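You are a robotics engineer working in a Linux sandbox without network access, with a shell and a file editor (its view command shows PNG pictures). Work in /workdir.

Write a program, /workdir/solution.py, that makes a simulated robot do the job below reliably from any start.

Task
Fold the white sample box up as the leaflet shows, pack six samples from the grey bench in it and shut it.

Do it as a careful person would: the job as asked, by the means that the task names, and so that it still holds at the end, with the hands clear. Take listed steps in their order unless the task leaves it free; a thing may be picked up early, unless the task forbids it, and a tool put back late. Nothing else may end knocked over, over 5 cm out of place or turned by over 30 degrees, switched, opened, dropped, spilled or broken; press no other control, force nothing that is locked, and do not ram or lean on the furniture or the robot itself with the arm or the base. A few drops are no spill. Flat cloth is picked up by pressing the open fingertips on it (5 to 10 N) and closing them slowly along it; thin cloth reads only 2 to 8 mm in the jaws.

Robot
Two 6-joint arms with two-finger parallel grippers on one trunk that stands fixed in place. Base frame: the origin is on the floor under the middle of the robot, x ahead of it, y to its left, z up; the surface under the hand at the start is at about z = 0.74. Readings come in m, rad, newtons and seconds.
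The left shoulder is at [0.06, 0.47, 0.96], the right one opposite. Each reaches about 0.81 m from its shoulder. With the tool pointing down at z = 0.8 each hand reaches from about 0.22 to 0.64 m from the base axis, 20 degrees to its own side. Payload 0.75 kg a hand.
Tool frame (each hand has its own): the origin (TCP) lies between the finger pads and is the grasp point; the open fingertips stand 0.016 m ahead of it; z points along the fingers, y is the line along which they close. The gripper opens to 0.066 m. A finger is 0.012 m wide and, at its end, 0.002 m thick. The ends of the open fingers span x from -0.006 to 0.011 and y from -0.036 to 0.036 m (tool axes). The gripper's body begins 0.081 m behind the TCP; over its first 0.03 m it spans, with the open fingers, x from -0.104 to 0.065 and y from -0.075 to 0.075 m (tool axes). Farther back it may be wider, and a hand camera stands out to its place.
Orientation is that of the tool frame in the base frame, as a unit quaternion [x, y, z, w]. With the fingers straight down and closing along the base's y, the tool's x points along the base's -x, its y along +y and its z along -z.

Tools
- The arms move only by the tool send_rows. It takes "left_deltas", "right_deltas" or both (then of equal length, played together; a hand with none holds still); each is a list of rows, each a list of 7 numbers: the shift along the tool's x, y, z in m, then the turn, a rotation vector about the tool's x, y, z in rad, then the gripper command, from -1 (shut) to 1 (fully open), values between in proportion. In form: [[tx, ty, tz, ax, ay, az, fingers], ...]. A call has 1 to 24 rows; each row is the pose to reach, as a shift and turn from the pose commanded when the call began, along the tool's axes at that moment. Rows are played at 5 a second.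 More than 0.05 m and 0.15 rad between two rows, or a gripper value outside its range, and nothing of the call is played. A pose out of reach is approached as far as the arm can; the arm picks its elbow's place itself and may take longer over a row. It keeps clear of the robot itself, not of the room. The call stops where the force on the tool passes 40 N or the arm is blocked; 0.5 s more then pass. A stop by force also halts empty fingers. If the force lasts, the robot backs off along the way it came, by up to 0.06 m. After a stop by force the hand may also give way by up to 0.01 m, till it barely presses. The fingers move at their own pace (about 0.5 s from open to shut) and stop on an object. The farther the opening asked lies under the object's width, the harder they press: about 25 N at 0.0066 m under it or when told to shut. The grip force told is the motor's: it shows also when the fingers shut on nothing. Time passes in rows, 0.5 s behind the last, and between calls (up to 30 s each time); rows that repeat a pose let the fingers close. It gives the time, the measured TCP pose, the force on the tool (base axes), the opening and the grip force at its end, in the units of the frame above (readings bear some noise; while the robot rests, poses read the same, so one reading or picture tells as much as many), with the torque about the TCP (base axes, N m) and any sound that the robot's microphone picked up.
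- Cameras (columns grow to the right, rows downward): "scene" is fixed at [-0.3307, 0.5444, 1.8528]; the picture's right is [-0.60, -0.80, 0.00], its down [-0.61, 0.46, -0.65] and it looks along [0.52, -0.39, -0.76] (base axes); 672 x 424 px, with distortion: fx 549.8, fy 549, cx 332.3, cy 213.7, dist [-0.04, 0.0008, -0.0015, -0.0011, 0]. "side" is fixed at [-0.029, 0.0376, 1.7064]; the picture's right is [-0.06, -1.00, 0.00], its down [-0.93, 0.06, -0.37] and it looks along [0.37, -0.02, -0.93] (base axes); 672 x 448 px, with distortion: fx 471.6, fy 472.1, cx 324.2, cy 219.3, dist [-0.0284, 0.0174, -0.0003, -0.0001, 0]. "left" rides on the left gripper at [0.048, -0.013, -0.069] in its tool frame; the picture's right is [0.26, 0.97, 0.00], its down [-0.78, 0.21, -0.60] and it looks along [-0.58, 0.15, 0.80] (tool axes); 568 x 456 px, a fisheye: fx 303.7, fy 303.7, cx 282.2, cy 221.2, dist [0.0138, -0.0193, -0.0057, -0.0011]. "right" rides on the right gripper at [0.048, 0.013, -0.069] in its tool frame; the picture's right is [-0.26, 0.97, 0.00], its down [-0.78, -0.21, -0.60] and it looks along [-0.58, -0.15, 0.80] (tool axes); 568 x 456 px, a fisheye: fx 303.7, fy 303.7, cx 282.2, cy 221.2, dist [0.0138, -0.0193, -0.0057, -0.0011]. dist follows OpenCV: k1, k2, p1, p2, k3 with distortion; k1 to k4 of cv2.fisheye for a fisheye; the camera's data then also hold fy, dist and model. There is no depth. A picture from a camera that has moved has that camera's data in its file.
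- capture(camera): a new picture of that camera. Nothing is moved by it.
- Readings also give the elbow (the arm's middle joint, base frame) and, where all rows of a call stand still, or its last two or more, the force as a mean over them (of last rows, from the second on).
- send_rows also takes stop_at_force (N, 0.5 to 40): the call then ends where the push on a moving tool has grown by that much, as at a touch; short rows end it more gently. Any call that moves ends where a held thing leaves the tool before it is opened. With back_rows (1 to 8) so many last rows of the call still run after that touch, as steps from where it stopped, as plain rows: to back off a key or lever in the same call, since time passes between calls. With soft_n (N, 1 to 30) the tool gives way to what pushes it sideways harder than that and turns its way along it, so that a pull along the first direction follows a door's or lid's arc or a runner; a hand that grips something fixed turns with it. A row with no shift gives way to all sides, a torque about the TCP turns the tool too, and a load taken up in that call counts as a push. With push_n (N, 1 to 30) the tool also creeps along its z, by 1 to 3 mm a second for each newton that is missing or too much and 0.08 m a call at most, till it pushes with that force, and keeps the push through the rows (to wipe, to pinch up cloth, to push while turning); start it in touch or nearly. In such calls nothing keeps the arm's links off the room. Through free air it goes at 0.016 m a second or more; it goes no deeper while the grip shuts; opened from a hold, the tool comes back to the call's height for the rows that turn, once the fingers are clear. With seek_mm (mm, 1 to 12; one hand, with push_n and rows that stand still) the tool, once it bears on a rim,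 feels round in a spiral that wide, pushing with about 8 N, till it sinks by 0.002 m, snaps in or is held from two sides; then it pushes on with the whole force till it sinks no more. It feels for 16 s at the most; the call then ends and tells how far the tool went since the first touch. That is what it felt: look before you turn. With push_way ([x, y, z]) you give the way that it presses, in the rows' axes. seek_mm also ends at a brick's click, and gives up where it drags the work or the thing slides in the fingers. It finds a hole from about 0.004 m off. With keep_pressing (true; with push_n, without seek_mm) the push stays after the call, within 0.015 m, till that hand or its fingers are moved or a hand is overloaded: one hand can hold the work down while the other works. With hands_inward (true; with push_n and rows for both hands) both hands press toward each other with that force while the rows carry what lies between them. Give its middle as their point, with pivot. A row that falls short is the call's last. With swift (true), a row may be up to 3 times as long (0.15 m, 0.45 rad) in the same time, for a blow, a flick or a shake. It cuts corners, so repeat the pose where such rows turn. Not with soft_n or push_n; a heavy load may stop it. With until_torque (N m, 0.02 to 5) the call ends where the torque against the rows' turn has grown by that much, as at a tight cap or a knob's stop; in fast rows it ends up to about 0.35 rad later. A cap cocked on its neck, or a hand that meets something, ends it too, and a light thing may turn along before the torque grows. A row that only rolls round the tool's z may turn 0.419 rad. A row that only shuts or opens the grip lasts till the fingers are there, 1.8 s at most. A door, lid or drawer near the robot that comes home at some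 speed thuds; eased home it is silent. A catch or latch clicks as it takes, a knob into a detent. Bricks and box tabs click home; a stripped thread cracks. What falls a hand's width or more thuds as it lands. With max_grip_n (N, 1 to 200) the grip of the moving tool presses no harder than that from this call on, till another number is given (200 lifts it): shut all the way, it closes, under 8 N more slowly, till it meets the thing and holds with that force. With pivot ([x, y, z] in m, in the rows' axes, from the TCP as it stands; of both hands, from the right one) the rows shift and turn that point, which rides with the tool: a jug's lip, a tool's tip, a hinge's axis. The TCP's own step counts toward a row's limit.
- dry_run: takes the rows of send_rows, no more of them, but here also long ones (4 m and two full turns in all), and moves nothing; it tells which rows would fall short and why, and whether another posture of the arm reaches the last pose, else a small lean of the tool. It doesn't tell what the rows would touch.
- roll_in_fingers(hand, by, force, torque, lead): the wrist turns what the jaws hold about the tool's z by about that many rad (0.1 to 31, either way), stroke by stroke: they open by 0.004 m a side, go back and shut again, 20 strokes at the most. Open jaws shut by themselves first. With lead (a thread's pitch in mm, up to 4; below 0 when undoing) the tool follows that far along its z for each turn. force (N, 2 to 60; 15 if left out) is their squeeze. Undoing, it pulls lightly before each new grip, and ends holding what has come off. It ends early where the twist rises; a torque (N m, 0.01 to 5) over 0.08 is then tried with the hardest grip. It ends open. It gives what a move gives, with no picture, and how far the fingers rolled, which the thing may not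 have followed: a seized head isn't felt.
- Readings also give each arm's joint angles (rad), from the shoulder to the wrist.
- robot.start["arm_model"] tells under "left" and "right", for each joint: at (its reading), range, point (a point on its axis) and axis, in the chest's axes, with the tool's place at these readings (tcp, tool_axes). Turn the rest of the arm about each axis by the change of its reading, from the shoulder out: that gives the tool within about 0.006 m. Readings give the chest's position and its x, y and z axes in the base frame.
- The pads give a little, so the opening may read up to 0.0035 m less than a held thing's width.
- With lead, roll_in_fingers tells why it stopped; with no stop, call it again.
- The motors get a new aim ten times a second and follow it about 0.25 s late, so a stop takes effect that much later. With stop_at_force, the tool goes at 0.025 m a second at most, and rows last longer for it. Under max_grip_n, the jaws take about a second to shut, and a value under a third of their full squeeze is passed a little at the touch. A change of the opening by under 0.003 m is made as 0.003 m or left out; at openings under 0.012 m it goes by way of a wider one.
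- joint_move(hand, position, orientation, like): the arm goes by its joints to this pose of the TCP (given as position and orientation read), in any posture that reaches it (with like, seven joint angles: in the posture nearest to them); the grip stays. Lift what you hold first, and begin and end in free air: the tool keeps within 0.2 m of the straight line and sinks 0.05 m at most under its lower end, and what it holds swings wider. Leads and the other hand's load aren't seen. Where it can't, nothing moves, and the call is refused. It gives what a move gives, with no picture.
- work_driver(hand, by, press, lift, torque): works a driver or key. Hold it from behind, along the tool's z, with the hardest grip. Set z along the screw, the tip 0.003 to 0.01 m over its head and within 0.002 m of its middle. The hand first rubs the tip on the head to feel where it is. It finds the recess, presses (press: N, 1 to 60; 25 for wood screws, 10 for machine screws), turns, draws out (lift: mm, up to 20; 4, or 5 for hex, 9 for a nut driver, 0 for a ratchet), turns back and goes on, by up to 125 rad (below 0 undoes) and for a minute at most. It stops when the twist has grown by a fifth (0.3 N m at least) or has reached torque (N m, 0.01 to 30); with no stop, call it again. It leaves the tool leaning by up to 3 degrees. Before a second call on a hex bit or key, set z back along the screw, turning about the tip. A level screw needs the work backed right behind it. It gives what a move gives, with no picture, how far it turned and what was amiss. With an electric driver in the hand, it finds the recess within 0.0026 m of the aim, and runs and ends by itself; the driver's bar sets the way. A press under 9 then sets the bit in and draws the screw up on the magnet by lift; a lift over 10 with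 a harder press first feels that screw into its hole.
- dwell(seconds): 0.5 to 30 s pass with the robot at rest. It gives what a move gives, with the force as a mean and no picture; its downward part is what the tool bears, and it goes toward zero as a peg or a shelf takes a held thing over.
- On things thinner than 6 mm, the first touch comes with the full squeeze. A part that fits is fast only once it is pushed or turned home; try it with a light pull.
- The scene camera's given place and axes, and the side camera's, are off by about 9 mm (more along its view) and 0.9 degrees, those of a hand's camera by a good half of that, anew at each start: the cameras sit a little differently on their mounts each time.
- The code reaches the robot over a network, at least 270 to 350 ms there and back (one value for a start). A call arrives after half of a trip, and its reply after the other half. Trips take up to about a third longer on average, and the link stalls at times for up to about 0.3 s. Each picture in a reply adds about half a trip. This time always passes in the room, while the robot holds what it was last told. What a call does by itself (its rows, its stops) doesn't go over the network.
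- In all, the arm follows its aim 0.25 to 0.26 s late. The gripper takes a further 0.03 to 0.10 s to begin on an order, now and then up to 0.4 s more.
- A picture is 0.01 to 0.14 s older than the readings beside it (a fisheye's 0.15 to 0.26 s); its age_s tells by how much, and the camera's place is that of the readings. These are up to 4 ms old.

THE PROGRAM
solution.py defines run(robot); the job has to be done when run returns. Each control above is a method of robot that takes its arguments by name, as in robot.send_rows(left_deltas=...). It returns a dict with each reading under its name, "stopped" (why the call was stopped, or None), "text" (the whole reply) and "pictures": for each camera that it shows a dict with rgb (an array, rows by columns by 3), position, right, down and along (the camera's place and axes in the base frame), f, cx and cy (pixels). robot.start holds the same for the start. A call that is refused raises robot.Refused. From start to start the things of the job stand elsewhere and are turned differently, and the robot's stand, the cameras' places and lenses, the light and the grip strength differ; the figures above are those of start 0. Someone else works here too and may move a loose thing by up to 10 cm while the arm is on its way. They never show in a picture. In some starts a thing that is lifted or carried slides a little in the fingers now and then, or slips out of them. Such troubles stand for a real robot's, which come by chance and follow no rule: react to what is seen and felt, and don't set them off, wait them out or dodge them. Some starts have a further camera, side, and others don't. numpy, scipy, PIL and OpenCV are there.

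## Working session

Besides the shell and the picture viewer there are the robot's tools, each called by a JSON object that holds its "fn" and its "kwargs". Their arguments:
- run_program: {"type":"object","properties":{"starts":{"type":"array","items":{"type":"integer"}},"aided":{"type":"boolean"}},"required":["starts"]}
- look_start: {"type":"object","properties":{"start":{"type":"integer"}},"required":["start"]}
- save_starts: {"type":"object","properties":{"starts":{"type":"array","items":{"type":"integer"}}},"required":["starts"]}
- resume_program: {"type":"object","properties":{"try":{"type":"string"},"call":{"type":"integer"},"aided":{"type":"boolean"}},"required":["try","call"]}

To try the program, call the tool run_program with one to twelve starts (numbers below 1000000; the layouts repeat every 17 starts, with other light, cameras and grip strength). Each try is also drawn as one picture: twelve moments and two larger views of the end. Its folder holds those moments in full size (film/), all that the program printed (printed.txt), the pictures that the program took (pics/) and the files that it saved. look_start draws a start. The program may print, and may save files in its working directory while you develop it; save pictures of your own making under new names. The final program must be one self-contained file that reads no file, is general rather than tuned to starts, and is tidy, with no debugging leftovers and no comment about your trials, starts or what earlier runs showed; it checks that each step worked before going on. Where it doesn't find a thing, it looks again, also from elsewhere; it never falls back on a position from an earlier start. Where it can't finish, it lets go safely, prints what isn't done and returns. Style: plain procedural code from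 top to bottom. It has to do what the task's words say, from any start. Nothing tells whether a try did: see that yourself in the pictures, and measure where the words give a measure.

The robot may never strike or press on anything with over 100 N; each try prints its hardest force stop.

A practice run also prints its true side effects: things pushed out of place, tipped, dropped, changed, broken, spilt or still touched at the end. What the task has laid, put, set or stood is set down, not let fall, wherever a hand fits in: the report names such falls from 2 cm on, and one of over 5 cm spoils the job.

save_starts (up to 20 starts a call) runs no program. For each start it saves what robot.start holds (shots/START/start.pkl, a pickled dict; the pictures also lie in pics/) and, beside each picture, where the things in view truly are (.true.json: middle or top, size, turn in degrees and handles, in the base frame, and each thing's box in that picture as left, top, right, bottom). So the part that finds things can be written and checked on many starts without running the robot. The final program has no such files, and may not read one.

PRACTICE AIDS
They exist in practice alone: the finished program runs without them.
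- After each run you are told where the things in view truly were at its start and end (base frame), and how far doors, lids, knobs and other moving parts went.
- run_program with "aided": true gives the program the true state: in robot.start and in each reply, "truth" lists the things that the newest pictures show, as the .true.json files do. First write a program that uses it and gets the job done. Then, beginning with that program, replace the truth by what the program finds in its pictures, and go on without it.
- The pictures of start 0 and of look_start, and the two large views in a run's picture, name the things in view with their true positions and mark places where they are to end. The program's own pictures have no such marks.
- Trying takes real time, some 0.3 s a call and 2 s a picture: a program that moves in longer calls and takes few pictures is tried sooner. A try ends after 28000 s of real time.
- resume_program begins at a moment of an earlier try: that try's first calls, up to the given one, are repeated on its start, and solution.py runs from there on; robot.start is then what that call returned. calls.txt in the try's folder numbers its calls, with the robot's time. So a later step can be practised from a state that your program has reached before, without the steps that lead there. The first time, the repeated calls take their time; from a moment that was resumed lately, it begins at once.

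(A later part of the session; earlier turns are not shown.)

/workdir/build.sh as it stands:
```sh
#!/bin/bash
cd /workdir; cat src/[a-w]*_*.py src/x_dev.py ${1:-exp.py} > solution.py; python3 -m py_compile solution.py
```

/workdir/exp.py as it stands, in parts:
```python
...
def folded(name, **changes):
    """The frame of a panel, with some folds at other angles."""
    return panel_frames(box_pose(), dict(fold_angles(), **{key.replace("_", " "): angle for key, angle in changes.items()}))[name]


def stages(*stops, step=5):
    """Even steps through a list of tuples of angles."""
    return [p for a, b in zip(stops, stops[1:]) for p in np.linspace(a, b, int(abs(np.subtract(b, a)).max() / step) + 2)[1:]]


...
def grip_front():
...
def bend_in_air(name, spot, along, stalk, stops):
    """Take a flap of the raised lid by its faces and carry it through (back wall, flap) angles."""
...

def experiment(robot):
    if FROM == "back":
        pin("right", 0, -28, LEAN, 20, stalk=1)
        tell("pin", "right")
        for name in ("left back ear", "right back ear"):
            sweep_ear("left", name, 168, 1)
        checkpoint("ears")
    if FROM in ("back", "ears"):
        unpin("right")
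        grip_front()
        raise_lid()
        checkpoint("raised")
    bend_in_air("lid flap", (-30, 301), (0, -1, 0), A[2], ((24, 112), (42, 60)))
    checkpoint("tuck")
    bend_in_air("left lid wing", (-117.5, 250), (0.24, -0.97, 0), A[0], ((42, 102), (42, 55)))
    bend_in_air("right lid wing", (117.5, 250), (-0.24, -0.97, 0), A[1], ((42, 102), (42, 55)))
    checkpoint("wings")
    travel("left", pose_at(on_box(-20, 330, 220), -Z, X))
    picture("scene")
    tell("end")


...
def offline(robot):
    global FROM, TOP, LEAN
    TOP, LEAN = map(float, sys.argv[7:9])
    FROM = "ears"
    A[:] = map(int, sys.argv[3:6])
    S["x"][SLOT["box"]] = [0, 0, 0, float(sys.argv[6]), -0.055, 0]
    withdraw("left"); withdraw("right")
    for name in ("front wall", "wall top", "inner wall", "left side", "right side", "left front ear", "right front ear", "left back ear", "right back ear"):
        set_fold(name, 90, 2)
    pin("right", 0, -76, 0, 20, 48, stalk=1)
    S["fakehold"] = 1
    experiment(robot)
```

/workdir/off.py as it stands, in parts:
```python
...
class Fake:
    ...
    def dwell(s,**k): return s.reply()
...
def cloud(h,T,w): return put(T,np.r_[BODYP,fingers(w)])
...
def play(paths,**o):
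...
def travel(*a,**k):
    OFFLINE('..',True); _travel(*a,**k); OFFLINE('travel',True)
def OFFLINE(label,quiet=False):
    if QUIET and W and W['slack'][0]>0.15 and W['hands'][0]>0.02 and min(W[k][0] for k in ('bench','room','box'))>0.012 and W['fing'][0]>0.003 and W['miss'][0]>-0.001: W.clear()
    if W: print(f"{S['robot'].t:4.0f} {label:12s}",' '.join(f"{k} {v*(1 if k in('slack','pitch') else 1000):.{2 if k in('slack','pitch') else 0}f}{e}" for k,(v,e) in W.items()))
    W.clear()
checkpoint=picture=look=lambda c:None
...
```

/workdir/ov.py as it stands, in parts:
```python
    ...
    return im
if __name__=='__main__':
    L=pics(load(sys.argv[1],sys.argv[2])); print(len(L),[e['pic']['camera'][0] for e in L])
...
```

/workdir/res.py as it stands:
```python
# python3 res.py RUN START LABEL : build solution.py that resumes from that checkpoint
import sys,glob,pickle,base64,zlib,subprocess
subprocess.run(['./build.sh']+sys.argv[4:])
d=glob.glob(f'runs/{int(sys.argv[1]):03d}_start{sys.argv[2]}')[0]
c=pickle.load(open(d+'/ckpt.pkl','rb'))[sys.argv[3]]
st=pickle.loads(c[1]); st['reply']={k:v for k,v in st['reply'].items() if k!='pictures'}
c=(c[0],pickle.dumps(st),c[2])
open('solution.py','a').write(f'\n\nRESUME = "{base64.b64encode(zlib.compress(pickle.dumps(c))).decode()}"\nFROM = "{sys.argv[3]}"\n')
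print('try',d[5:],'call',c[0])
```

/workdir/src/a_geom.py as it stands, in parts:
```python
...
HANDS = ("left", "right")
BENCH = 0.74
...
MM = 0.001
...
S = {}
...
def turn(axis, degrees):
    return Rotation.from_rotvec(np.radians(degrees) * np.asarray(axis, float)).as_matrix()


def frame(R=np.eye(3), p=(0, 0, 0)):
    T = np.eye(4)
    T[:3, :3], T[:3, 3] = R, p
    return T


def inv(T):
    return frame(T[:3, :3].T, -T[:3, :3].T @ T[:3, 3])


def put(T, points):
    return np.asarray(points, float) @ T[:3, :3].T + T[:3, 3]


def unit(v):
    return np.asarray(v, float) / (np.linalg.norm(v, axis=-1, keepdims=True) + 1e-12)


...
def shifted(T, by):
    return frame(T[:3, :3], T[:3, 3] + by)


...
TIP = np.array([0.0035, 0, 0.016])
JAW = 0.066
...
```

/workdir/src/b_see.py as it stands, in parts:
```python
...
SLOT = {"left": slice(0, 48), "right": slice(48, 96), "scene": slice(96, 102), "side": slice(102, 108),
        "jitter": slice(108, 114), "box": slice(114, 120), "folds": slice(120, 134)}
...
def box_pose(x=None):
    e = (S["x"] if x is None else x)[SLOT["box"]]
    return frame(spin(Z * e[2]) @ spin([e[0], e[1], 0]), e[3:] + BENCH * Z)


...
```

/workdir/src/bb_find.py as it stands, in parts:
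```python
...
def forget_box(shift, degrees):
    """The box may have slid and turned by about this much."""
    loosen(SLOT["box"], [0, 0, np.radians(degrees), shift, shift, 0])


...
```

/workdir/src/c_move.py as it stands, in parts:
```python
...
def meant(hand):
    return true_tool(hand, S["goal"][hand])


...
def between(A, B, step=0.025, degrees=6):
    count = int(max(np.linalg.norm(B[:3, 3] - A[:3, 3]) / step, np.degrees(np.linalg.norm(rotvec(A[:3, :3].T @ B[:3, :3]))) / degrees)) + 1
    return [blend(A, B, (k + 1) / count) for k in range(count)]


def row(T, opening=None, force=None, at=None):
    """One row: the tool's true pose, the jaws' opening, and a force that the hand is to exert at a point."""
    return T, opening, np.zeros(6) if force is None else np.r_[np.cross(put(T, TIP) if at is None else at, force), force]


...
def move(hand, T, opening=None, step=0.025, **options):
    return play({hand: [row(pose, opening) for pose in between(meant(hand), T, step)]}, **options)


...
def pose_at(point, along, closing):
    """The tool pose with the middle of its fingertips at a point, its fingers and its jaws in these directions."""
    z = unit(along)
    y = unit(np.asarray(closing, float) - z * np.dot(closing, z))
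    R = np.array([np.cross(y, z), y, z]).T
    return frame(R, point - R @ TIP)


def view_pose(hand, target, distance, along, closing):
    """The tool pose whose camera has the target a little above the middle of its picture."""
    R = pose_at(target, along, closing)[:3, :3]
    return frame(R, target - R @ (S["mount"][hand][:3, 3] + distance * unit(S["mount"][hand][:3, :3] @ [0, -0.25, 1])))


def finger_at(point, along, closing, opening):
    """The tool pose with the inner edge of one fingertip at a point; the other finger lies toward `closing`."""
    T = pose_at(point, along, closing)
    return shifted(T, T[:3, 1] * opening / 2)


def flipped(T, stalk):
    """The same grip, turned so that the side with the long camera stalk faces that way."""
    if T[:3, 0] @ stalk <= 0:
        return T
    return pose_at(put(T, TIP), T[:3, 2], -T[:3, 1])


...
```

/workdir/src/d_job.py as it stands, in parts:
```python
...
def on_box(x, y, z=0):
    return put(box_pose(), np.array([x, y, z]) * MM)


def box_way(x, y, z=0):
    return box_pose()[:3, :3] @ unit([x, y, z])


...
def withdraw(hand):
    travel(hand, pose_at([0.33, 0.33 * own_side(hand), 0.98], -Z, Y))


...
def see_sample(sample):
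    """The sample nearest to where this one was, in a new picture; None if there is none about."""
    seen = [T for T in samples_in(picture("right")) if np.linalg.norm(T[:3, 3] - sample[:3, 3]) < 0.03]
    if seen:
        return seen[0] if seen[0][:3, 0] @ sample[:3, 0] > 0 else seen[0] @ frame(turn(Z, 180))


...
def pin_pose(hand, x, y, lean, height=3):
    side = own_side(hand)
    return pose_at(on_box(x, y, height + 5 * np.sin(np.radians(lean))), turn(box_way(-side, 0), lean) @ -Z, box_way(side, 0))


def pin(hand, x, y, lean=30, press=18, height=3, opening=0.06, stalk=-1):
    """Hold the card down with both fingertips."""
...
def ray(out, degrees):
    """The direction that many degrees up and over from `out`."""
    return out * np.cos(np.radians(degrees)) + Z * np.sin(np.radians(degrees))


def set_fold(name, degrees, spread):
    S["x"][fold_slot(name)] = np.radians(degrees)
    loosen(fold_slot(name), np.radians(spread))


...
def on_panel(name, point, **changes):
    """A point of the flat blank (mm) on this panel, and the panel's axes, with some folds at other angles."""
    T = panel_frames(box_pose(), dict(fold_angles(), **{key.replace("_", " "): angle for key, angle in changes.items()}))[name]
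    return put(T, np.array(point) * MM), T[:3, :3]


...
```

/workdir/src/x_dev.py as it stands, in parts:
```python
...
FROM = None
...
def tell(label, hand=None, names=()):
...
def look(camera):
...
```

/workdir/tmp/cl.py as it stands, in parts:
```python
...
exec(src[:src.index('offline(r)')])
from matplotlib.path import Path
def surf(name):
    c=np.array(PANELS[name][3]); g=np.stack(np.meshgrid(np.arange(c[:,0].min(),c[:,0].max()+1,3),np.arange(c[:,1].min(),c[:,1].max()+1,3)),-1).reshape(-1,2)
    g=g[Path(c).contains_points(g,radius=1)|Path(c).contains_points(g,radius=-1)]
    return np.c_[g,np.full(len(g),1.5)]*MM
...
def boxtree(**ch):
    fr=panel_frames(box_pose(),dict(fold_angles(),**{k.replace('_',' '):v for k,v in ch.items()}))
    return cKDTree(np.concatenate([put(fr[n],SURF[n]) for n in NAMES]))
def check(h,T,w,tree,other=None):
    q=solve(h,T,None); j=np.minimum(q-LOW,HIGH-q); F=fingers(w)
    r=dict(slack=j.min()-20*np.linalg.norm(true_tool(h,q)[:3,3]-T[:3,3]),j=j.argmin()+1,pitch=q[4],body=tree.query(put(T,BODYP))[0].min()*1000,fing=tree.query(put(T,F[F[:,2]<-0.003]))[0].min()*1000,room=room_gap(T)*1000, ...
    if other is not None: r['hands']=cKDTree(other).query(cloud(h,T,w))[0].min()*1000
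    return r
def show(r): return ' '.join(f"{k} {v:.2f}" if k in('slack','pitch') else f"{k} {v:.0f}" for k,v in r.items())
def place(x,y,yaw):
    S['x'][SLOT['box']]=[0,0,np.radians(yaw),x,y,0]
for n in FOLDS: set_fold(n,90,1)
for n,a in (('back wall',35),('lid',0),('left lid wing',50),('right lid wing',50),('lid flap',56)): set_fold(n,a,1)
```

```bash
cd /workdir && python3 - <<'E'
s=open('tmp/cl.py').read()
s=s.replace('from matplotlib.path import Path\n','')
s=s.replace("g=g[Path(c).contains_points(g,radius=1)|Path(c).contains_points(g,radius=-1)]","g=g[[cv2.pointPolygonTest(c.astype(np.float32),tuple(map(float,p)),True)>-0.6 for p in g]]")
open('tmp/cl.py','w').write(s)
E
cat > tmp/c1.py <<'E'
exec(open('/workdir/tmp/cl.py').read())
def left_pose(theta,a,d,e,s=115,w=0.064):
    wall=min(90,180-theta-np.interp(theta,[80,145],[10,0])); lid=180-theta-wall
    ch=dict(back_wall=wall,lid=lid,left_lid_wing=a)
    outer=on_panel("left lid wing",(-92.5-d,126.5+s,0),**ch)[0]
    L=folded("lid",**ch); o=put(inv(L),outer)
    inner=put(L,[o[0]+np.sqrt(w*w-o[2]**2),o[1],0])
    y=unit(inner-outer)
    return flipped(pose_at((inner+outer)/2,np.cross(y,np.cross(-ray(box_way(0,1),e),y)),y),-Y),dict(back_wall=wall,lid=lid)
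def right_pose(theta,a,d,tilt,lean,beta,w,stalk,s=115):
    ch=dict(back_wall=90,lid=90-theta,right_lid_wing=a)
    p=on_panel("right lid wing",(92.5+d,126.5+s,0),**ch)[0]
    R=box_pose()[:3,:3]@turn(X,lean)@turn(Y,tilt)
    T=finger_at(p,-R[:,2],R@turn(Z,-beta)@-X,w)
    T=shifted(T,R[:,0]*0.005*abs(np.sin(np.radians(beta))))
    return flipped(T,stalk)
if __name__=='__main__':
  for bx,by,yaw in ((0.40,-0.17,0),(0.40,-0.17,-15)):
    place(bx,by,yaw); print(bx,by,yaw)
    for st in ((145,5,36,42),(120,5,36,45),(90,5,36,52),(70,20,36,58),(52,40,30,62),(52,99,26,62),(35,99,26,66),(22,99,26,72)):
        T,ch=left_pose(*st); a=max(50,st[1])
        print('L',st,show(check('left',T,0.064,boxtree(**ch,left_lid_wing=a,right_lid_wing=a))))
    res=[]
    sts=((52,40,30),(52,99,26),(35,99,26),(22,99,26))
    trees=[boxtree(back_wall=90,lid=90-t,left_lid_wing=max(a,50),right_lid_wing=max(a,50)) for t,a,d in sts]
    oth=[cloud('left',left_pose(t,a,d,e)[0],0.064) for (t,a,d),e in zip(sts,(62,62,66,72))]
    for tilt,lean,beta,w,sk in itertools.product((10,17,24),(0,15,30),(45,60,90,120),(0.0,0.064),(1,-1)):
        rs=[check('right',right_pose(t,a,d,tilt,lean,beta,w,sk*X+0.1*Y*sk),w,tr,o) for (t,a,d),tr,o in zip(sts,trees,oth)]
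        m={k:min(abs(r[k]) if k=='pitch' else r[k] for r in rs) for k in rs[0]}
        res.append((min(m['slack']*100,m['body'],m['fing']*5,m['hands'],m['room']),(tilt,lean,beta,w,sk),m))
    for r in sorted(res,key=lambda r:-r[0])[:6]: print('R',r[1],show(r[2]))
E
python3 tmp/c1.py
```

```text
0.4 -0.17 0
L (145, 5, 36, 42) slack 0.81 j 2 pitch 0.53 body 30 fing 1 room 54 bench 97
L (120, 5, 36, 45) slack 0.84 j 2 pitch 0.48 body 48 fing 1 room 95 bench 148
L (90, 5, 36, 52) slack 0.68 j 2 pitch 0.63 body 62 fing 5 room 100 bench 182
L (70, 20, 36, 58) slack 0.48 j 2 pitch 0.80 body 65 fing 10 room 101 bench 183
L (52, 40, 30, 62) slack 0.24 j 2 pitch 1.01 body 67 fing 15 room 82 bench 164
L (52, 99, 26, 62) slack 0.09 j 2 pitch 1.14 body 53 fing 7 room 89 bench 159
L (35, 99, 26, 66) slack -0.40 j 2 pitch 1.20 body 56 fing 8 room 56 bench 133
L (22, 99, 26, 72) slack -0.86 j 2 pitch 1.24 body 53 fing 9 room 51 bench 115
R (24, 30, 45, 0.064, 1) slack 0.31 j 2 pitch 1.45 body 29 fing 6 room 77 bench 109 hands 71
R (24, 30, 45, 0.064, -1) slack 0.34 j 2 pitch 1.43 body 47 fing 6 room 100 bench 109 hands 69
R (24, 30, 60, 0.064, 1) slack 0.25 j 2 pitch 1.47 body 30 fing 4 room 56 bench 109 hands 83
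R (24, 15, 45, 0.064, -1) slack 0.20 j 2 pitch 1.53 body 50 fing 5 room 89 bench 124 hands 64
R (24, 30, 60, 0.064, -1) slack 0.16 j 6 pitch 1.45 body 49 fing 4 room 84 bench 110 hands 79
R (17, 30, 45, 0.064, -1) slack 0.46 j 2 pitch 1.25 body 42 fing 3 room 106 bench 113 hands 60
0.4 -0.17 -15
L (145, 5, 36, 42) slack 0.67 j 2 pitch 0.86 body 30 fing 1 room 124 bench 97
L (120, 5, 36, 45) slack 0.72 j 2 pitch 0.83 body 48 fing 1 room 114 bench 148
L (90, 5, 36, 52) slack 0.62 j 2 pitch 0.86 body 62 fing 5 room 132 bench 182
L (70, 20, 36, 58) slack 0.51 j 2 pitch 0.85 body 65 fing 10 room 118 bench 183
L (52, 40, 30, 62) slack 0.37 j 2 pitch 0.87 body 67 fing 15 room 99 bench 164
L (52, 99, 26, 62) slack 0.30 j 2 pitch 0.89 body 53 fing 7 room 89 bench 159
L (35, 99, 26, 66) slack 0.15 j 2 pitch 0.94 body 56 fing 8 room 59 bench 133
L (22, 99, 26, 72) slack -0.19 j 2 pitch 1.16 body 53 fing 9 room 48 bench 115
R (24, 30, 45, 0.064, 1) slack 0.50 j 2 pitch 1.22 body 29 fing 6 room 81 bench 109 hands 71
R (24, 30, 45, 0.064, -1) slack 0.39 j 2 pitch 1.21 body 47 fing 6 room 111 bench 109 hands 69
R (24, 15, 45, 0.064, 1) slack 0.38 j 2 pitch 1.35 body 34 fing 5 room 68 bench 123 hands 69
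R (24, 30, 60, 0.064, 1) slack 0.46 j 2 pitch 1.24 body 30 fing 4 room 85 bench 109 hands 83
R (24, 15, 60, 0.064, 1) slack 0.33 j 2 pitch 1.37 body 34 fing 3 room 68 bench 122 hands 83
R (17, 30, 45, 0.064, 1) slack 0.59 j 2 pitch 1.06 body 25 fing 3 room 97 bench 115 hands 63
```

```bash
cd /workdir && cat > tmp/c2.py <<'E'
__name__='x'
exec(open('/workdir/tmp/c1.py').read())
def front_pose(theta,a,u,d,x,wall=90):
    ch=dict(back_wall=wall,lid=180-wall-theta,lid_flap=a)
    A=on_panel("lid",(x,279.5-u,0),**ch)[0]; B=on_panel("lid flap",(x,279.5+d,0),**ch)[0]
    y=unit(B-A); z=np.cross(box_way(1,0),y)*-1
    z=z if z[2]<0 else -z
    return pose_at((A+B)/2,z,y),np.linalg.norm(B-A)
for bx,by,yaw in ((0.40,-0.12,0),(0.40,-0.12,-10)):
    place(bx,by,yaw); print(bx,by,yaw)
    for st in ((145,5,36,42),(120,5,36,45),(90,5,36,55),(70,20,36,60),(52,40,30,60),(52,99,26,60),(35,99,26,58),(22,99,26,56)):
        T,ch=left_pose(*st); a=max(50,st[1])
        print('L',st,show(check('left',T,0.064,boxtree(**ch,left_lid_wing=a,right_lid_wing=a))))
    sts=((52,40,30),(52,99,26),(35,99,26),(22,99,26))
    trees=[boxtree(back_wall=90,lid=90-t,left_lid_wing=max(a,50),right_lid_wing=max(a,50)) for t,a,d in sts]
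    oth=[cloud('left',left_pose(t,a,d,e)[0],0.064) for (t,a,d),e in zip(sts,(60,60,58,56))]
    for (t,a,d),tr,o in zip(sts,trees,oth):
        T=right_pose(t,a,d,24,30,45,0.064,-X-0.1*Y)
        print('R',t,a,show(check('right',T,0.064,tr,o)),(put(inv(folded('lid',back_wall=90,lid=90-t))@T,[TIP+Y*.032,TIP-Y*.032])*1000).round().tolist())
    for x in (20,45):
     for sk in (1,-1):
      for t,a,u,d in ((22,56,30,28),(22,108,26,24),(9,108,26,22)):
        T,w=front_pose(t,a,u,d,x); T=flipped(T,sk*X)
        print('F',x,sk,t,a,round(w*1000),show(check('right',T,w,boxtree(back_wall=90,lid=90-t,lid_flap=a,left_lid_wing=90,right_lid_wing=90),oth[-1])))
E
python3 tmp/c2.py
```

```text
0.4 -0.12 0
L (145, 5, 36, 42) slack 0.86 j 6 pitch 0.59 body 30 fing 1 room 54 bench 97
L (120, 5, 36, 45) slack 0.94 j 2 pitch 0.51 body 48 fing 1 room 95 bench 148
L (90, 5, 36, 55) slack 0.80 j 2 pitch 0.64 body 61 fing 3 room 105 bench 187
L (70, 20, 36, 60) slack 0.64 j 2 pitch 0.73 body 64 fing 9 room 104 bench 186
L (52, 40, 30, 60) slack 0.50 j 2 pitch 0.72 body 68 fing 15 room 79 bench 161
L (52, 99, 26, 60) slack 0.44 j 2 pitch 0.77 body 54 fing 7 room 87 bench 156
L (35, 99, 26, 58) slack 0.38 j 2 pitch 0.61 body 52 fing 9 room 51 bench 120
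L (22, 99, 26, 56) slack 0.35 j 2 pitch 0.44 body 34 fing 8 room 50 bench 90
R 52 40 slack 0.21 j 2 pitch 1.70 body 65 fing 8 room 84 bench 169 hands 112 [[120.0, 240.0, 20.0], [78.0, 252.0, -28.0]]
R 52 99 slack 0.36 j 2 pitch 1.56 body 47 fing 8 room 108 bench 164 hands 70 [[93.0, 240.0, 28.0], [52.0, 252.0, -20.0]]
R 35 99 slack 0.36 j 2 pitch 1.49 body 51 fing 7 room 91 bench 134 hands 74 [[93.0, 240.0, 28.0], [52.0, 238.0, -21.0]]
R 22 99 slack 0.34 j 2 pitch 1.44 body 50 fing 6 room 82 bench 109 hands 75 [[93.0, 240.0, 28.0], [52.0, 227.0, -19.0]]
F 20 1 22 56 53 slack 0.73 j 2 pitch 1.00 body 63 fing 20 room 162 bench 164 hands 30
F 20 1 22 108 32 slack 0.78 j 2 pitch 0.75 body 56 fing 14 room 148 bench 132 hands 42
F 20 1 9 108 31 slack 0.71 j 2 pitch 0.72 body 57 fing 13 room 136 bench 83 hands 43
F 20 -1 22 56 53 slack 0.52 j 6 pitch 0.99 body 63 fing 20 room 133 bench 164 hands 7
F 20 -1 22 108 32 slack -0.08 j 6 pitch 0.74 body 56 fing 14 room 133 bench 132 hands 34
F 20 -1 9 108 31 slack 0.34 j 6 pitch 0.71 body 57 fing 13 room 133 bench 83 hands 40
F 45 1 22 56 53 slack 0.67 j 2 pitch 1.05 body 63 fing 20 room 137 bench 164 hands 36
F 45 1 22 108 32 slack 0.73 j 2 pitch 0.80 body 56 fing 14 room 123 bench 132 hands 56
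F 45 1 9 108 31 slack 0.66 j 2 pitch 0.76 body 57 fing 13 room 115 bench 83 hands 66
F 45 -1 22 56 53 slack 0.49 j 6 pitch 1.03 body 63 fing 20 room 158 bench 164 hands 30
F 45 -1 22 108 32 slack -0.06 j 6 pitch 0.78 body 56 fing 14 room 158 bench 132 hands 46
F 45 -1 9 108 31 slack 0.29 j 6 pitch 0.75 body 57 fing 13 room 138 bench 83 hands 62
0.4 -0.12 -10
L (145, 5, 36, 42) slack 0.79 j 2 pitch 0.80 body 30 fing 1 room 98 bench 97
L (120, 5, 36, 45) slack 0.86 j 2 pitch 0.74 body 48 fing 1 room 102 bench 148
L (90, 5, 36, 55) slack 0.77 j 2 pitch 0.78 body 61 fing 3 room 128 bench 187
L (70, 20, 36, 60) slack 0.66 j 2 pitch 0.76 body 64 fing 9 room 104 bench 186
L (52, 40, 30, 60) slack 0.56 j 2 pitch 0.66 body 68 fing 15 room 96 bench 161
L (52, 99, 26, 60) slack 0.50 j 2 pitch 0.67 body 54 fing 7 room 87 bench 156
L (35, 99, 26, 58) slack 0.45 j 2 pitch 0.48 body 52 fing 9 room 58 bench 120
L (22, 99, 26, 56) slack 0.40 j 2 pitch 0.32 body 34 fing 8 room 51 bench 90
R 52 40 slack 0.31 j 6 pitch 1.48 body 65 fing 8 room 95 bench 169 hands 112 [[120.0, 240.0, 20.0], [78.0, 252.0, -28.0]]
R 52 99 slack 0.36 j 6 pitch 1.39 body 47 fing 8 room 120 bench 164 hands 70 [[93.0, 240.0, 28.0], [52.0, 252.0, -20.0]]
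R 35 99 slack 0.44 j 6 pitch 1.32 body 51 fing 7 room 107 bench 134 hands 74 [[93.0, 240.0, 28.0], [52.0, 238.0, -21.0]]
R 22 99 slack 0.45 j 2 pitch 1.28 body 50 fing 6 room 107 bench 109 hands 75 [[93.0, 240.0, 28.0], [52.0, 227.0, -19.0]]
F 20 1 22 56 53 slack 0.76 j 2 pitch 0.96 body 63 fing 20 room 163 bench 164 hands 30
F 20 1 22 108 32 slack 0.85 j 2 pitch 0.61 body 56 fing 14 room 160 bench 132 hands 42
F 20 1 9 108 31 slack 0.77 j 2 pitch 0.57 body 57 fing 13 room 156 bench 83 hands 43
F 20 -1 22 56 53 slack 0.71 j 6 pitch 0.95 body 63 fing 20 room 118 bench 164 hands 7
F 20 -1 22 108 32 slack 0.07 j 6 pitch 0.60 body 56 fing 14 room 113 bench 132 hands 34
F 20 -1 9 108 31 slack 0.36 j 6 pitch 0.56 body 57 fing 13 room 110 bench 83 hands 40
F 45 1 22 56 53 slack 0.72 j 2 pitch 1.00 body 63 fing 20 room 149 bench 164 hands 36
F 45 1 22 108 32 slack 0.80 j 2 pitch 0.66 body 56 fing 14 room 146 bench 132 hands 56
F 45 1 9 108 31 slack 0.73 j 2 pitch 0.61 body 57 fing 13 room 135 bench 83 hands 66
F 45 -1 22 56 53 slack 0.67 j 6 pitch 0.99 body 63 fing 20 room 143 bench 164 hands 30
F 45 -1 22 108 32 slack 0.07 j 6 pitch 0.65 body 56 fing 14 room 138 bench 132 hands 46
F 45 -1 9 108 31 slack 0.30 j 6 pitch 0.60 body 57 fing 13 room 135 bench 83 hands 62
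```

```bash
cd /workdir && python3 - <<'E'
s=open('exp.py').read()
a=s.index('def experiment'); b=s.index('A = [-1')
s=s[:a]+'''def carry_box(x, y):
    T = meant("right")
    del S["pins"]["right"]
    goal = frame(p=[x, y, BENCH])
    end = goal @ inv(box_pose()) @ T
    play({"right": [row(P, 0, -Z * 2) for P in between(T, end, 0.01, 2)] + [row(end, 0, -Z * 2)] + [row(end, 0.04)] * 3 + [row(shifted(end, Z * up)) for up in (0.02, 0.04, 0.06)]})
    S["x"][SLOT["box"]] = [0, 0, 0, x, y, 0]
    forget_box(0.004, 2)
    tell("carried")


def pack():
    samples = [frame(p=[x, y, BENCH]) for x, y in ((0.59, -0.294), (0.509, -0.294), (0.591, -0.37), (0.511, -0.37), (0.43, -0.371), (0.349, -0.372))]
    travel("right", view_pose("right", on_box(0, 0), 0.22, -Z + 0.2 * Y, X))
    look("right")
    for x, y in ((53.5, 35), (-53.5, 35), (0, 35), (53.5, -31), (-53.5, -31), (0, -31)):
        sample = samples.pop(0)
        grip = flipped(pose_at(Z * 0.0115, -Z, X), -Y)
        travel("right", shifted(sample @ grip, Z * 0.06), JAW, 0.07)
        if not OFFLINE:
            sample = see_sample(sample)
        T = sample @ grip
        rows = [row(P) for P in between(meant("right"), shifted(T, Z * 0.025), 0.015) + between(shifted(T, Z * 0.025), T, 0.008)]
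        play({"right": rows + [row(T)] + [row(T, 0)] * 4})
        travel("right", shifted(box_pose() @ frame(p=np.array([x, y, 3]) * MM) @ grip, Z * 0.052), height=0.068)
        look("right")
        T, width = box_pose() @ frame(p=np.array([x, y, 3]) * MM) @ grip, S["reply"]["right_width"]
        play({"right": [row(P) for P in between(meant("right"), shifted(T, Z * 0.003), 0.009)] + [row(T), row(T, force=-3 * Z), row(T, force=-3 * Z)]})
        tell("down", "right")
        play({"right": [row(T, width + 0.006)] * 3 + [row(shifted(T, Z * up)) for up in (0.005, 0.012, 0.03, 0.05)]})
    travel("right", view_pose("right", on_box(0, 0), 0.22, -Z + 0.2 * Y, X))
    look("right")
    if not OFFLINE:
        print([(put(inv(box_pose()), t["centre"]) * 1000).round().tolist() for t in S["robot"].capture(camera="right")["truth"] if t["name"] == "sample"])


def lid_folds(theta):
    wall = min(90, 180 - theta - np.interp(theta, [80, 145], [10, 0]))
    return dict(back_wall=wall, lid=180 - theta - wall)


def near_corner(theta, wing, depth, slope, push=0.0, gap=0.0):
    folds, width = dict(lid_folds(theta), left_lid_wing=wing), 0.064
    lid = folded("lid", **folds)
    outer, axes = on_panel("left lid wing", (-92.5 - depth, 241.5, 0), **folds)
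    x, y, z = put(inv(lid), outer)
    inner = put(lid, [x + np.sqrt(width ** 2 - z ** 2), y, 0])
    across = unit(inner - outer)
    T = flipped(pose_at((inner + outer) / 2, np.cross(across, np.cross(ray(box_way(0, 1), slope), across)) * -1, across), -Y)
    T = shifted(T, -lid[:3, 2] * (gap + 0.005 * abs(T[:3, 0] @ lid[:3, 2])))
    return row(T, width, axes[:, 2] * push + lid[:3, 2] * 1.5 * (gap == 0))


def far_corner(theta, wing, depth, push=0.0):
    spot, axes = on_panel("right lid wing", (92.5 + depth, 241.5, 0), right_lid_wing=wing, **lid_folds(theta))
    R = box_pose()[:3, :3] @ turn(X, 30) @ turn(Y, 24)
    T = flipped(shifted(finger_at(spot, -R[:, 2], R @ turn(Z, -45) @ -X, 0.064), R[:, 0] * 0.0035), -X - 0.1 * Y)
    return row(T, 0.064, axes[:, 2] * push, spot)


def front_corner(theta, flap, behind, depth, push=0.0):
    folds = dict(lid_folds(theta), lid_flap=flap)
    upper = on_panel("lid", (45, 279.5 - behind, 0), **folds)[0]
    lower, axes = on_panel("lid flap", (45, 279.5 + depth, 0), **folds)
    T = flipped(pose_at((upper + lower) / 2, np.cross(box_way(1, 0), lower - upper), lower - upper), X)
    return row(T, np.linalg.norm(lower - upper), axes[:, 2] * push)


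def shut():
    stop = flipped(pin_pose("right", 0, -86, 40, 30), -Y)
    travel("right", shifted(stop, box_way(0, -1) * 0.02), 0.05)
    travel("left", shifted(near_corner(163, 5, 36, 42)[0], box_way(0, 1) * 0.05), 0.064, height=0.17)
    move("right", stop, step=0.008)
    play({"left": [near_corner(*p) for p in stages((163, 5, 36, 42), (120, 5, 36, 45), (90, 5, 36, 55), (70, 20, 36, 60), (54, 35, 32, 60))]})
    tell("leaning", HANDS)
    checkpoint("leaning")
    move("right", shifted(stop, box_way(1, -0.3, 0.2) * 0.12))
    travel("right", shifted(far_corner(54, 35, 32)[0], box_way(1, 0) * 0.02), 0.064, height=0.05)
    look("right")
    path = stages((54, 35, 32, 60, 0), (54, 50, 28, 60, 0), (54, 70, 26, 60, 2), (52, 99, 26, 60, 5))
    play({"left": [near_corner(*p) for p in path], "right": [far_corner(*p[:3], p[4]) for p in path]})
    tell("wings", HANDS)
    path = stages((52, 99, 26, 60, 5), (22, 99, 26, 56, 5), step=3)
    play({"left": [near_corner(*p) for p in path], "right": [far_corner(*p[:3], p[4]) for p in path]})
    tell("wings in", HANDS)
    path = stages((22, 99, 26, 56, 5), (22, 88, 26, 56, 0), (22, 65, 26, 56, 0))
    play({"left": [near_corner(*p) for p in path], "right": [far_corner(*p[:3], p[4]) for p in path]})
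    tell("wings left", HANDS)
    checkpoint("half")


def tuck_in():
    T, opening, _ = front_corner(22, 45, 30, 28)
    travel("right", shifted(T, Z * 0.03), opening, height=0.14)
    move("right", T, step=0.008)
    tell("on lid", HANDS)
    move("left", shifted(meant("left"), box_way(0, 0.7, 1) * 0.04))
    stop = flipped(pin_pose("left", -20, 86, 45, 33), -Y)
    travel("left", shifted(stop, box_way(0, 1) * 0.02), 0.05)
    move("left", stop, step=0.006)
    tell("backed", HANDS)
    play({"right": [front_corner(*p) for p in stages((22, 45, 30, 28, 0), (22, 56, 30, 27, 0), (21, 108, 26, 24, 7))]})
    tell("tuck", HANDS)
    play({"right": [front_corner(*p) for p in stages((21, 108, 26, 24, 7), (9, 106, 26, 21, 7), step=2)]})
    tell("tuck in", HANDS)
    checkpoint("in")
    upper = on_panel("lid", (45, 253.5, 0), **lid_folds(9))[0]

    def press(theta, lean, force=0.0, up=0.0):
        spot = on_panel("lid", (45, 253.5, 0), **lid_folds(theta))[0] + Z * up
        return row(flipped(finger_at(spot, ray(box_way(0, 1), 270 + lean), box_way(0, -1), 0.05), X), 0.05, -Z * force, spot)

    play({"right": [press(*p) for p in stages((9, 35), (8, 5), (0, -5), step=4)] + [press(0, -5, force) for force in (4, 8, 12, 12)]})
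    tell("shut", HANDS)
    play({"right": [press(0, -5, force) for force in (6, 0)] + [press(0, -5, 0, up) for up in (0.005, 0.02, 0.06)]})
    tell("let go", HANDS)
    move("left", shifted(meant("left"), box_way(0, 1, 1) * 0.05))
    withdraw("left")
    withdraw("right")
    tell("end")
    S["reply"] = S["robot"].dwell(seconds=10)
    tell("later")


def experiment(robot):
    if FROM == "raised":
        bend_in_air("left lid wing", (-117.5, 250), (0.24, -0.97, 0), A[0], ((42, 102), (42, 55)))
        bend_in_air("right lid wing", (117.5, 250), (-0.24, -0.97, 0), A[1], ((42, 102), (42, 55)))
        bend_in_air("lid flap", (-30, 301), (0, -1, 0), A[2], ((24, 112), (36, 60)))
        carry_box(0.40, -0.125)
        checkpoint("carried")
    if FROM in ("raised", "carried"):
        pack()
        checkpoint("packed")
    if FROM != "half":
        shut()
    tuck_in()


'''+s[b:]
s=s.replace('FROM = "ears"','FROM = "raised"').replace('''    pin("right", 0, -76, 0, 20, 48, stalk=1)
''','''    set_fold("back wall", 35, 1)
    grip_front()
''')
open('exp.py','w').write(s)
E
python3 off.py exp.py v -1 -1 -1 0.41 100 20 | cut -c1-120 | sed -n '17,100p'
```

```text
 117 carried      slack 0.52r2 pitch 0.83r miss -0r bench 95r room 135r hands 209 box 49r fing 1r
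 121 travel       slack 0.73r2 pitch 1.01r miss -0r bench 165r room 151r hands 172 box 119r fing 72r
 124 travel       slack 0.35r2 pitch 1.03r miss -0r bench 146r room 82r hands 172 box 122r fing 69r
 127 ..           slack 0.26r2 pitch 1.18r miss -0r bench 86r room 112r hands 384 box 86r fing 78r
 130 travel       slack 0.29r2 pitch 1.21r miss -0r bench 105r room 60r hands 157 box 84r fing 48r
 133 down         slack 0.31r2 pitch 1.13r miss -0r bench 89r room 115r hands 159 box 45r fing 25r
 135 ..           slack 0.31r2 pitch 1.13r miss -0r bench 89r room 115r hands 158 box 45r fing 2r
 138 travel       slack 0.40r2 pitch 1.06r miss -0r bench 145r room 97r hands 157 box 86r fing 50r
 141 ..           slack 0.51r2 pitch 0.92r miss -0r bench 86r room 113r hands 357 box 48r fing 70r
 144 travel       slack 0.55r2 pitch 0.97r miss -0r bench 105r room 91r hands 156 box 64r fing 48r
 147 down         slack 0.53r2 pitch 0.91r miss -0r bench 89r room 91r hands 158 box 45r fing 25r
 149 ..           slack 0.54r2 pitch 0.91r miss -0r bench 89r room 92r hands 157 box 45r fing 2r
 153 travel       slack 0.42r2 pitch 1.04r miss -0r bench 145r room 91r hands 156 box 86r fing 50r
 156 ..           slack 0.33r2 pitch 1.11r miss -0r bench 86r room 188r hands 451 box 132r fing 147r
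 159 travel       slack 0.36r2 pitch 1.12r miss -0r bench 105r room 89r hands 156 box 97r fing 48r
 162 down         slack 0.43r2 pitch 1.01r miss -0r bench 89r room 145r hands 158 box 59r fing 44r
 164 ..           slack 0.44r2 pitch 1.01r miss -0r bench 89r room 145r hands 157 box 59r fing 31r
 167 travel       slack 0.54r2 pitch 1.01r miss -0r bench 145r room 119r hands 156 box 100r fing 50r
 171 ..           slack 0.56r2 pitch 0.87r miss -0r bench 86r room 188r hands 428 box 110r fing 143r
 174 travel       slack 0.55r2 pitch 0.92r miss -0r bench 105r room 113r hands 220 box 97r fing 48r
 176 down         slack 0.45r2 pitch 0.99r miss -0r bench 89r room 115r hands 224 box 48r fing 23r
 179 ..           slack 0.46r2 pitch 0.99r miss -0r bench 89r room 115r hands 222 box 48r fing 2r
 181 travel       slack 0.55r2 pitch 0.86r miss -0r bench 145r room 138r hands 219 box 101r fing 50r
 184 ..           slack 0.74r2 pitch 0.69r miss -0r bench 86r room 175r hands 421 box 110r fing 144r
 187 travel       slack 0.65r6 pitch 0.74r miss -0r bench 105r room 91r hands 218 box 97r fing 48r
 190 down         slack 0.65r6 pitch 0.79r miss -0r bench 89r room 91r hands 223 box 48r fing 23r
 192 ..           slack 0.65r6 pitch 0.79r miss -0r bench 89r room 92r hands 220 box 48r fing 2r
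 195 travel       slack 0.65r6 pitch 0.74r miss -0r bench 145r room 91r hands 217 box 101r fing 50r
 198 ..           slack 0.81r3 pitch 0.53r miss -0r bench 86r room 94r hands 422 box 111r fing 145r
 201 travel       slack 0.67r2 pitch 0.60r miss -0r bench 105r room 94r hands 219 box 99r fing 49r
 204 down         slack 0.56r2 pitch 0.88r miss -0r bench 89r room 145r hands 223 box 63r fing 23r
 206 ..           slack 0.57r2 pitch 0.88r miss -0r bench 89r room 145r hands 220 box 63r fing 23r
 208 travel       slack 0.69r2 pitch 1.03r miss -0r bench 152r room 145r hands 172 box 124r fing 64r
 211 travel       slack 0.71r2 pitch 0.73r miss -0r bench 41r room 145r hands 172 box 81r fing 34r
 218 travel       slack 0.49l6 pitch 0.70l miss -0l bench 47l room 50l hands 356 box 63l fing 53l
 227 leaning      slack 0.51l2 pitch 0.50l miss -0l bench 41r room 49l hands 110 box 12l fing 1l
 229 ..           slack 0.54r2 pitch 0.75r miss -0r bench 46r room 135r hands 123 box 78r fing 27r
 232 travel       slack 0.01r3 pitch 0.94r miss -8r bench 64r room 57r hands 130 box 107r fing 55r
 240 wings        slack 0.21r2 pitch 0.73l miss -0l bench 157l room 80l hands 91 box 98l fing 85r
 246 wings in     slack 0.33l2 pitch 0.46l miss -0l bench 91l room 50l hands 70 box 46l fing 30r
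 251 wings left   slack 0.29r2 pitch 0.46l miss -0l bench 91l room 42l hands 77 box 46l fing 30r
 256 travel       slack 0.32r2 pitch 1.20r miss -0r bench 129r room 86r hands 51 box 108r fing 54r
 258 on lid       slack 0.65r2 pitch 1.13r miss -0r bench 169r room 140r hands 38 box 123r fing 74r
 259 ..           slack 0.42l2 pitch 0.46l miss -0l bench 111l room 43l hands 43 box 68l fing 54l
 262 travel       slack 0.47l2 pitch 0.46l miss -0l bench 46l room 56l hands 49 box 6l fing 20l
 264 backed       slack 0.43l2 pitch 0.53l miss -0l bench 46l room 125l hands 70 box 5l fing 17l
 268 tuck         slack 0.66r2 pitch 0.79r miss -0r bench 127r room 123r hands 72 box 96r fing 47r
 270 tuck in      slack 0.67r2 pitch 0.75r miss -0r bench 88r room 117r hands 120 box 70r fing 21r
 274 shut         slack 0.54r2 pitch 0.74r miss -0r bench 94r room 114r hands 74 box 74r fing 26r
 276 let go       slack 0.55r2 pitch 1.08r miss -0r bench 123r room 114r hands 71 box 79r fing 35r
 277 ..           slack 0.50l2 pitch 0.55l miss -0l bench 64l room 125l hands 89 box 4l fing 25l
 282 travel       slack 0.61l2 pitch 0.58l miss -0l bench 100l room 120l hands 106 box 3l fing 2l
 285 travel       slack 0.66r2 pitch 1.22r miss -0r bench 183r room 147r hands 388 box 139r fing 93r
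```

```bash
cd /workdir && python3 - <<'E'
s=open('exp.py').read()
s=s.replace('''    tell("leaning", HANDS)
''','''    tell("leaning", HANDS)
    set_fold("back wall", 90, 2)
    set_fold("lid", 36, 2)
''')
s=s.replace('''    move("right", shifted(stop, box_way(1, -0.3, 0.2) * 0.12))
    travel("right", shifted(far_corner(54, 35, 32)[0], box_way(1, 0) * 0.02), 0.064, height=0.05)
''','''    move("right", shifted(stop, box_way(0, -1, 1) * 0.03))
    T = shifted(far_corner(54, 35, 32)[0], box_way(1, 0) * 0.012)
    move("right", shifted(T, box_way(0.15, -1, -0.2) * 0.11), 0.064)
    tell("beside")
    move("right", T)
''')
s=s.replace('''    tell("wings in", HANDS)
''','''    tell("wings in", HANDS)
    set_fold("lid", 68, 2)
    set_fold("left lid wing", 88, 2)
    set_fold("right lid wing", 88, 2)
''')
s=s.replace('''    move("left", shifted(meant("left"), box_way(0, 0.7, 1) * 0.04))''','''    move("left", shifted(meant("left"), box_way(0, 0.7, 1) * 0.05))''')
s=s.replace('''box_way(0, 1) * 0.02), 0.05)
    move("left", stop''','''box_way(0, 1) * 0.02), 0.05, height=0.11)
    move("left", stop''')
open('exp.py','w').write(s)
E
python3 off.py exp.py v -1 -1 -1 0.41 100 20 | cut -c1-120 | sed -n '45,100p'
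```

```text
 198 ..           slack 0.81r3 pitch 0.53r miss -0r bench 86r room 94r hands 422 box 111r fing 145r
 201 travel       slack 0.67r2 pitch 0.60r miss -0r bench 105r room 94r hands 219 box 99r fing 49r
 204 down         slack 0.56r2 pitch 0.88r miss -0r bench 89r room 145r hands 223 box 63r fing 23r
 206 ..           slack 0.57r2 pitch 0.88r miss -0r bench 89r room 145r hands 220 box 63r fing 23r
 208 travel       slack 0.69r2 pitch 1.03r miss -0r bench 152r room 145r hands 172 box 124r fing 64r
 211 travel       slack 0.71r2 pitch 0.73r miss -0r bench 41r room 145r hands 172 box 81r fing 34r
 218 travel       slack 0.49l6 pitch 0.70l miss -0l bench 47l room 50l hands 356 box 63l fing 53l
 227 leaning      slack 0.51l2 pitch 0.50l miss -0l bench 41r room 49l hands 110 box 12l fing 1l
 231 beside       slack 0.26r2 pitch 0.73r miss -0r bench 52r room 100r hands 118 box 45r fing 34r
 241 wings        slack 0.01r3 pitch 0.73l miss -1r bench 155r room 70r hands 91 box 47r fing 2l
 247 wings in     slack 0.33l2 pitch 0.46l miss -0l bench 91l room 50l hands 70 box 6l fing 0l
 252 wings left   slack 0.29r2 pitch 0.46l miss -0l bench 91l room 42l hands 77 box 36l fing 6r
 257 travel       slack 0.32r2 pitch 1.20r miss -0r bench 129r room 86r hands 51 box 72r fing 19r
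 259 on lid       slack 0.65r2 pitch 1.13r miss -0r bench 169r room 140r hands 38 box 65r fing 33r
 260 ..           slack 0.43l2 pitch 0.46l miss -0l bench 115l room 43l hands 44 box 66l fing 32l
 263 travel       slack 0.47l2 pitch 0.46l miss -0l bench 46l room 63l hands 53 box 89l fing 38l
 265 backed       slack 0.43l2 pitch 0.53l miss -0l bench 46l room 125l hands 70 box 84l fing 22l
 269 tuck         slack 0.66r2 pitch 0.79r miss -0r bench 127r room 123r hands 72 box 54r fing 12r
 271 tuck in      slack 0.67r2 pitch 0.75r miss -0r bench 88r room 117r hands 120 box 36r fing 1r
 275 shut         slack 0.54r2 pitch 0.74r miss -0r bench 94r room 114r hands 74 box 21r fing 2r
 277 let go       slack 0.55r2 pitch 1.08r miss -0r bench 123r room 114r hands 71 box 21r fing 7r
 278 ..           slack 0.50l2 pitch 0.55l miss -0l bench 64l room 125l hands 89 box 106l fing 47l
 283 travel       slack 0.61l2 pitch 0.58l miss -0l bench 100l room 120l hands 106 box 138l fing 85l
 286 travel       slack 0.66r2 pitch 1.22r miss -0r bench 183r room 147r hands 388 box 80r fing 36r
```

```bash
cd /workdir && python3 - <<'E'
s=open('exp.py').read()
s=s.replace('goal = frame(p=[x, y, BENCH])','goal = frame(turn(Z, -8), [x, y, BENCH])').replace('[0, 0, 0, x, y, 0]\n    forget_box(0.004','[0, 0, np.radians(-8), x, y, 0]\n    forget_box(0.004')
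s=s.replace('carry_box(0.40, -0.125)','carry_box(0.395, -0.13)').replace('box_way(1, 0) * 0.012)','box_way(1, 0) * 0.004)')
open('exp.py','w').write(s)
E
python3 off.py exp.py v -1 -1 -1 0.41 100 20 | cut -c1-120 | sed -n '50,100p'; python3 res.py 58 7 raised
```

```text
 211 travel       slack 0.75r2 pitch 0.63r miss -0r bench 41r room 115r hands 177 box 81r fing 34r
 218 travel       slack 0.65l6 pitch 0.81l miss -0l bench 47l room 95l hands 358 box 63l fing 51l
 227 leaning      slack 0.54l2 pitch 0.61r miss -0l bench 41r room 82l hands 110 box 12l fing 1l
 231 beside       slack 0.48r2 pitch 0.62r miss -0r bench 52r room 115r hands 118 box 45r fing 34r
 240 wings        slack 0.32r6 pitch 0.69l miss -0l bench 155r room 87l hands 91 box 47r fing 2l
 247 wings in     slack 0.37l2 pitch 0.37l miss -0l bench 91l room 45l hands 70 box 6l fing 0l
 252 wings left   slack 0.37l2 pitch 0.36l miss -0l bench 91l room 41l hands 77 box 36l fing 6r
 257 travel       slack 0.44r6 pitch 1.16r miss -0r bench 129r room 107r hands 51 box 72r fing 19r
 259 on lid       slack 0.70r2 pitch 1.08r miss -0r bench 169r room 151r hands 38 box 65r fing 33r
 260 ..           slack 0.47l2 pitch 0.39l miss -0l bench 115l room 45l hands 44 box 66l fing 32l
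 263 travel       slack 0.41l2 pitch 0.40l miss -0l bench 46l room 64l hands 53 box 89l fing 38l
 265 backed       slack 0.37l2 pitch 0.68l miss -0l bench 46l room 139l hands 70 box 84l fing 22l
 269 tuck         slack 0.71r2 pitch 0.67r miss -0r bench 127r room 147r hands 72 box 54r fing 12r
 271 tuck in      slack 0.75r2 pitch 0.63r miss -0r bench 88r room 137r hands 120 box 36r fing 1r
 275 shut         slack 0.59r2 pitch 0.62r miss -0r bench 94r room 126r hands 74 box 21r fing 2r
 277 let go       slack 0.60r2 pitch 1.04r miss -0r bench 123r room 126r hands 71 box 21r fing 7r
 278 ..           slack 0.44l2 pitch 0.70l miss -0l bench 64l room 142l hands 89 box 106l fing 47l
 283 travel       slack 0.54l2 pitch 0.75l miss -0l bench 100l room 137l hands 106 box 138l fing 85l
 286 travel       slack 0.71r2 pitch 1.19r miss -0r bench 183r room 159r hands 396 box 80r fing 36r
try 058_start7 call 260
```

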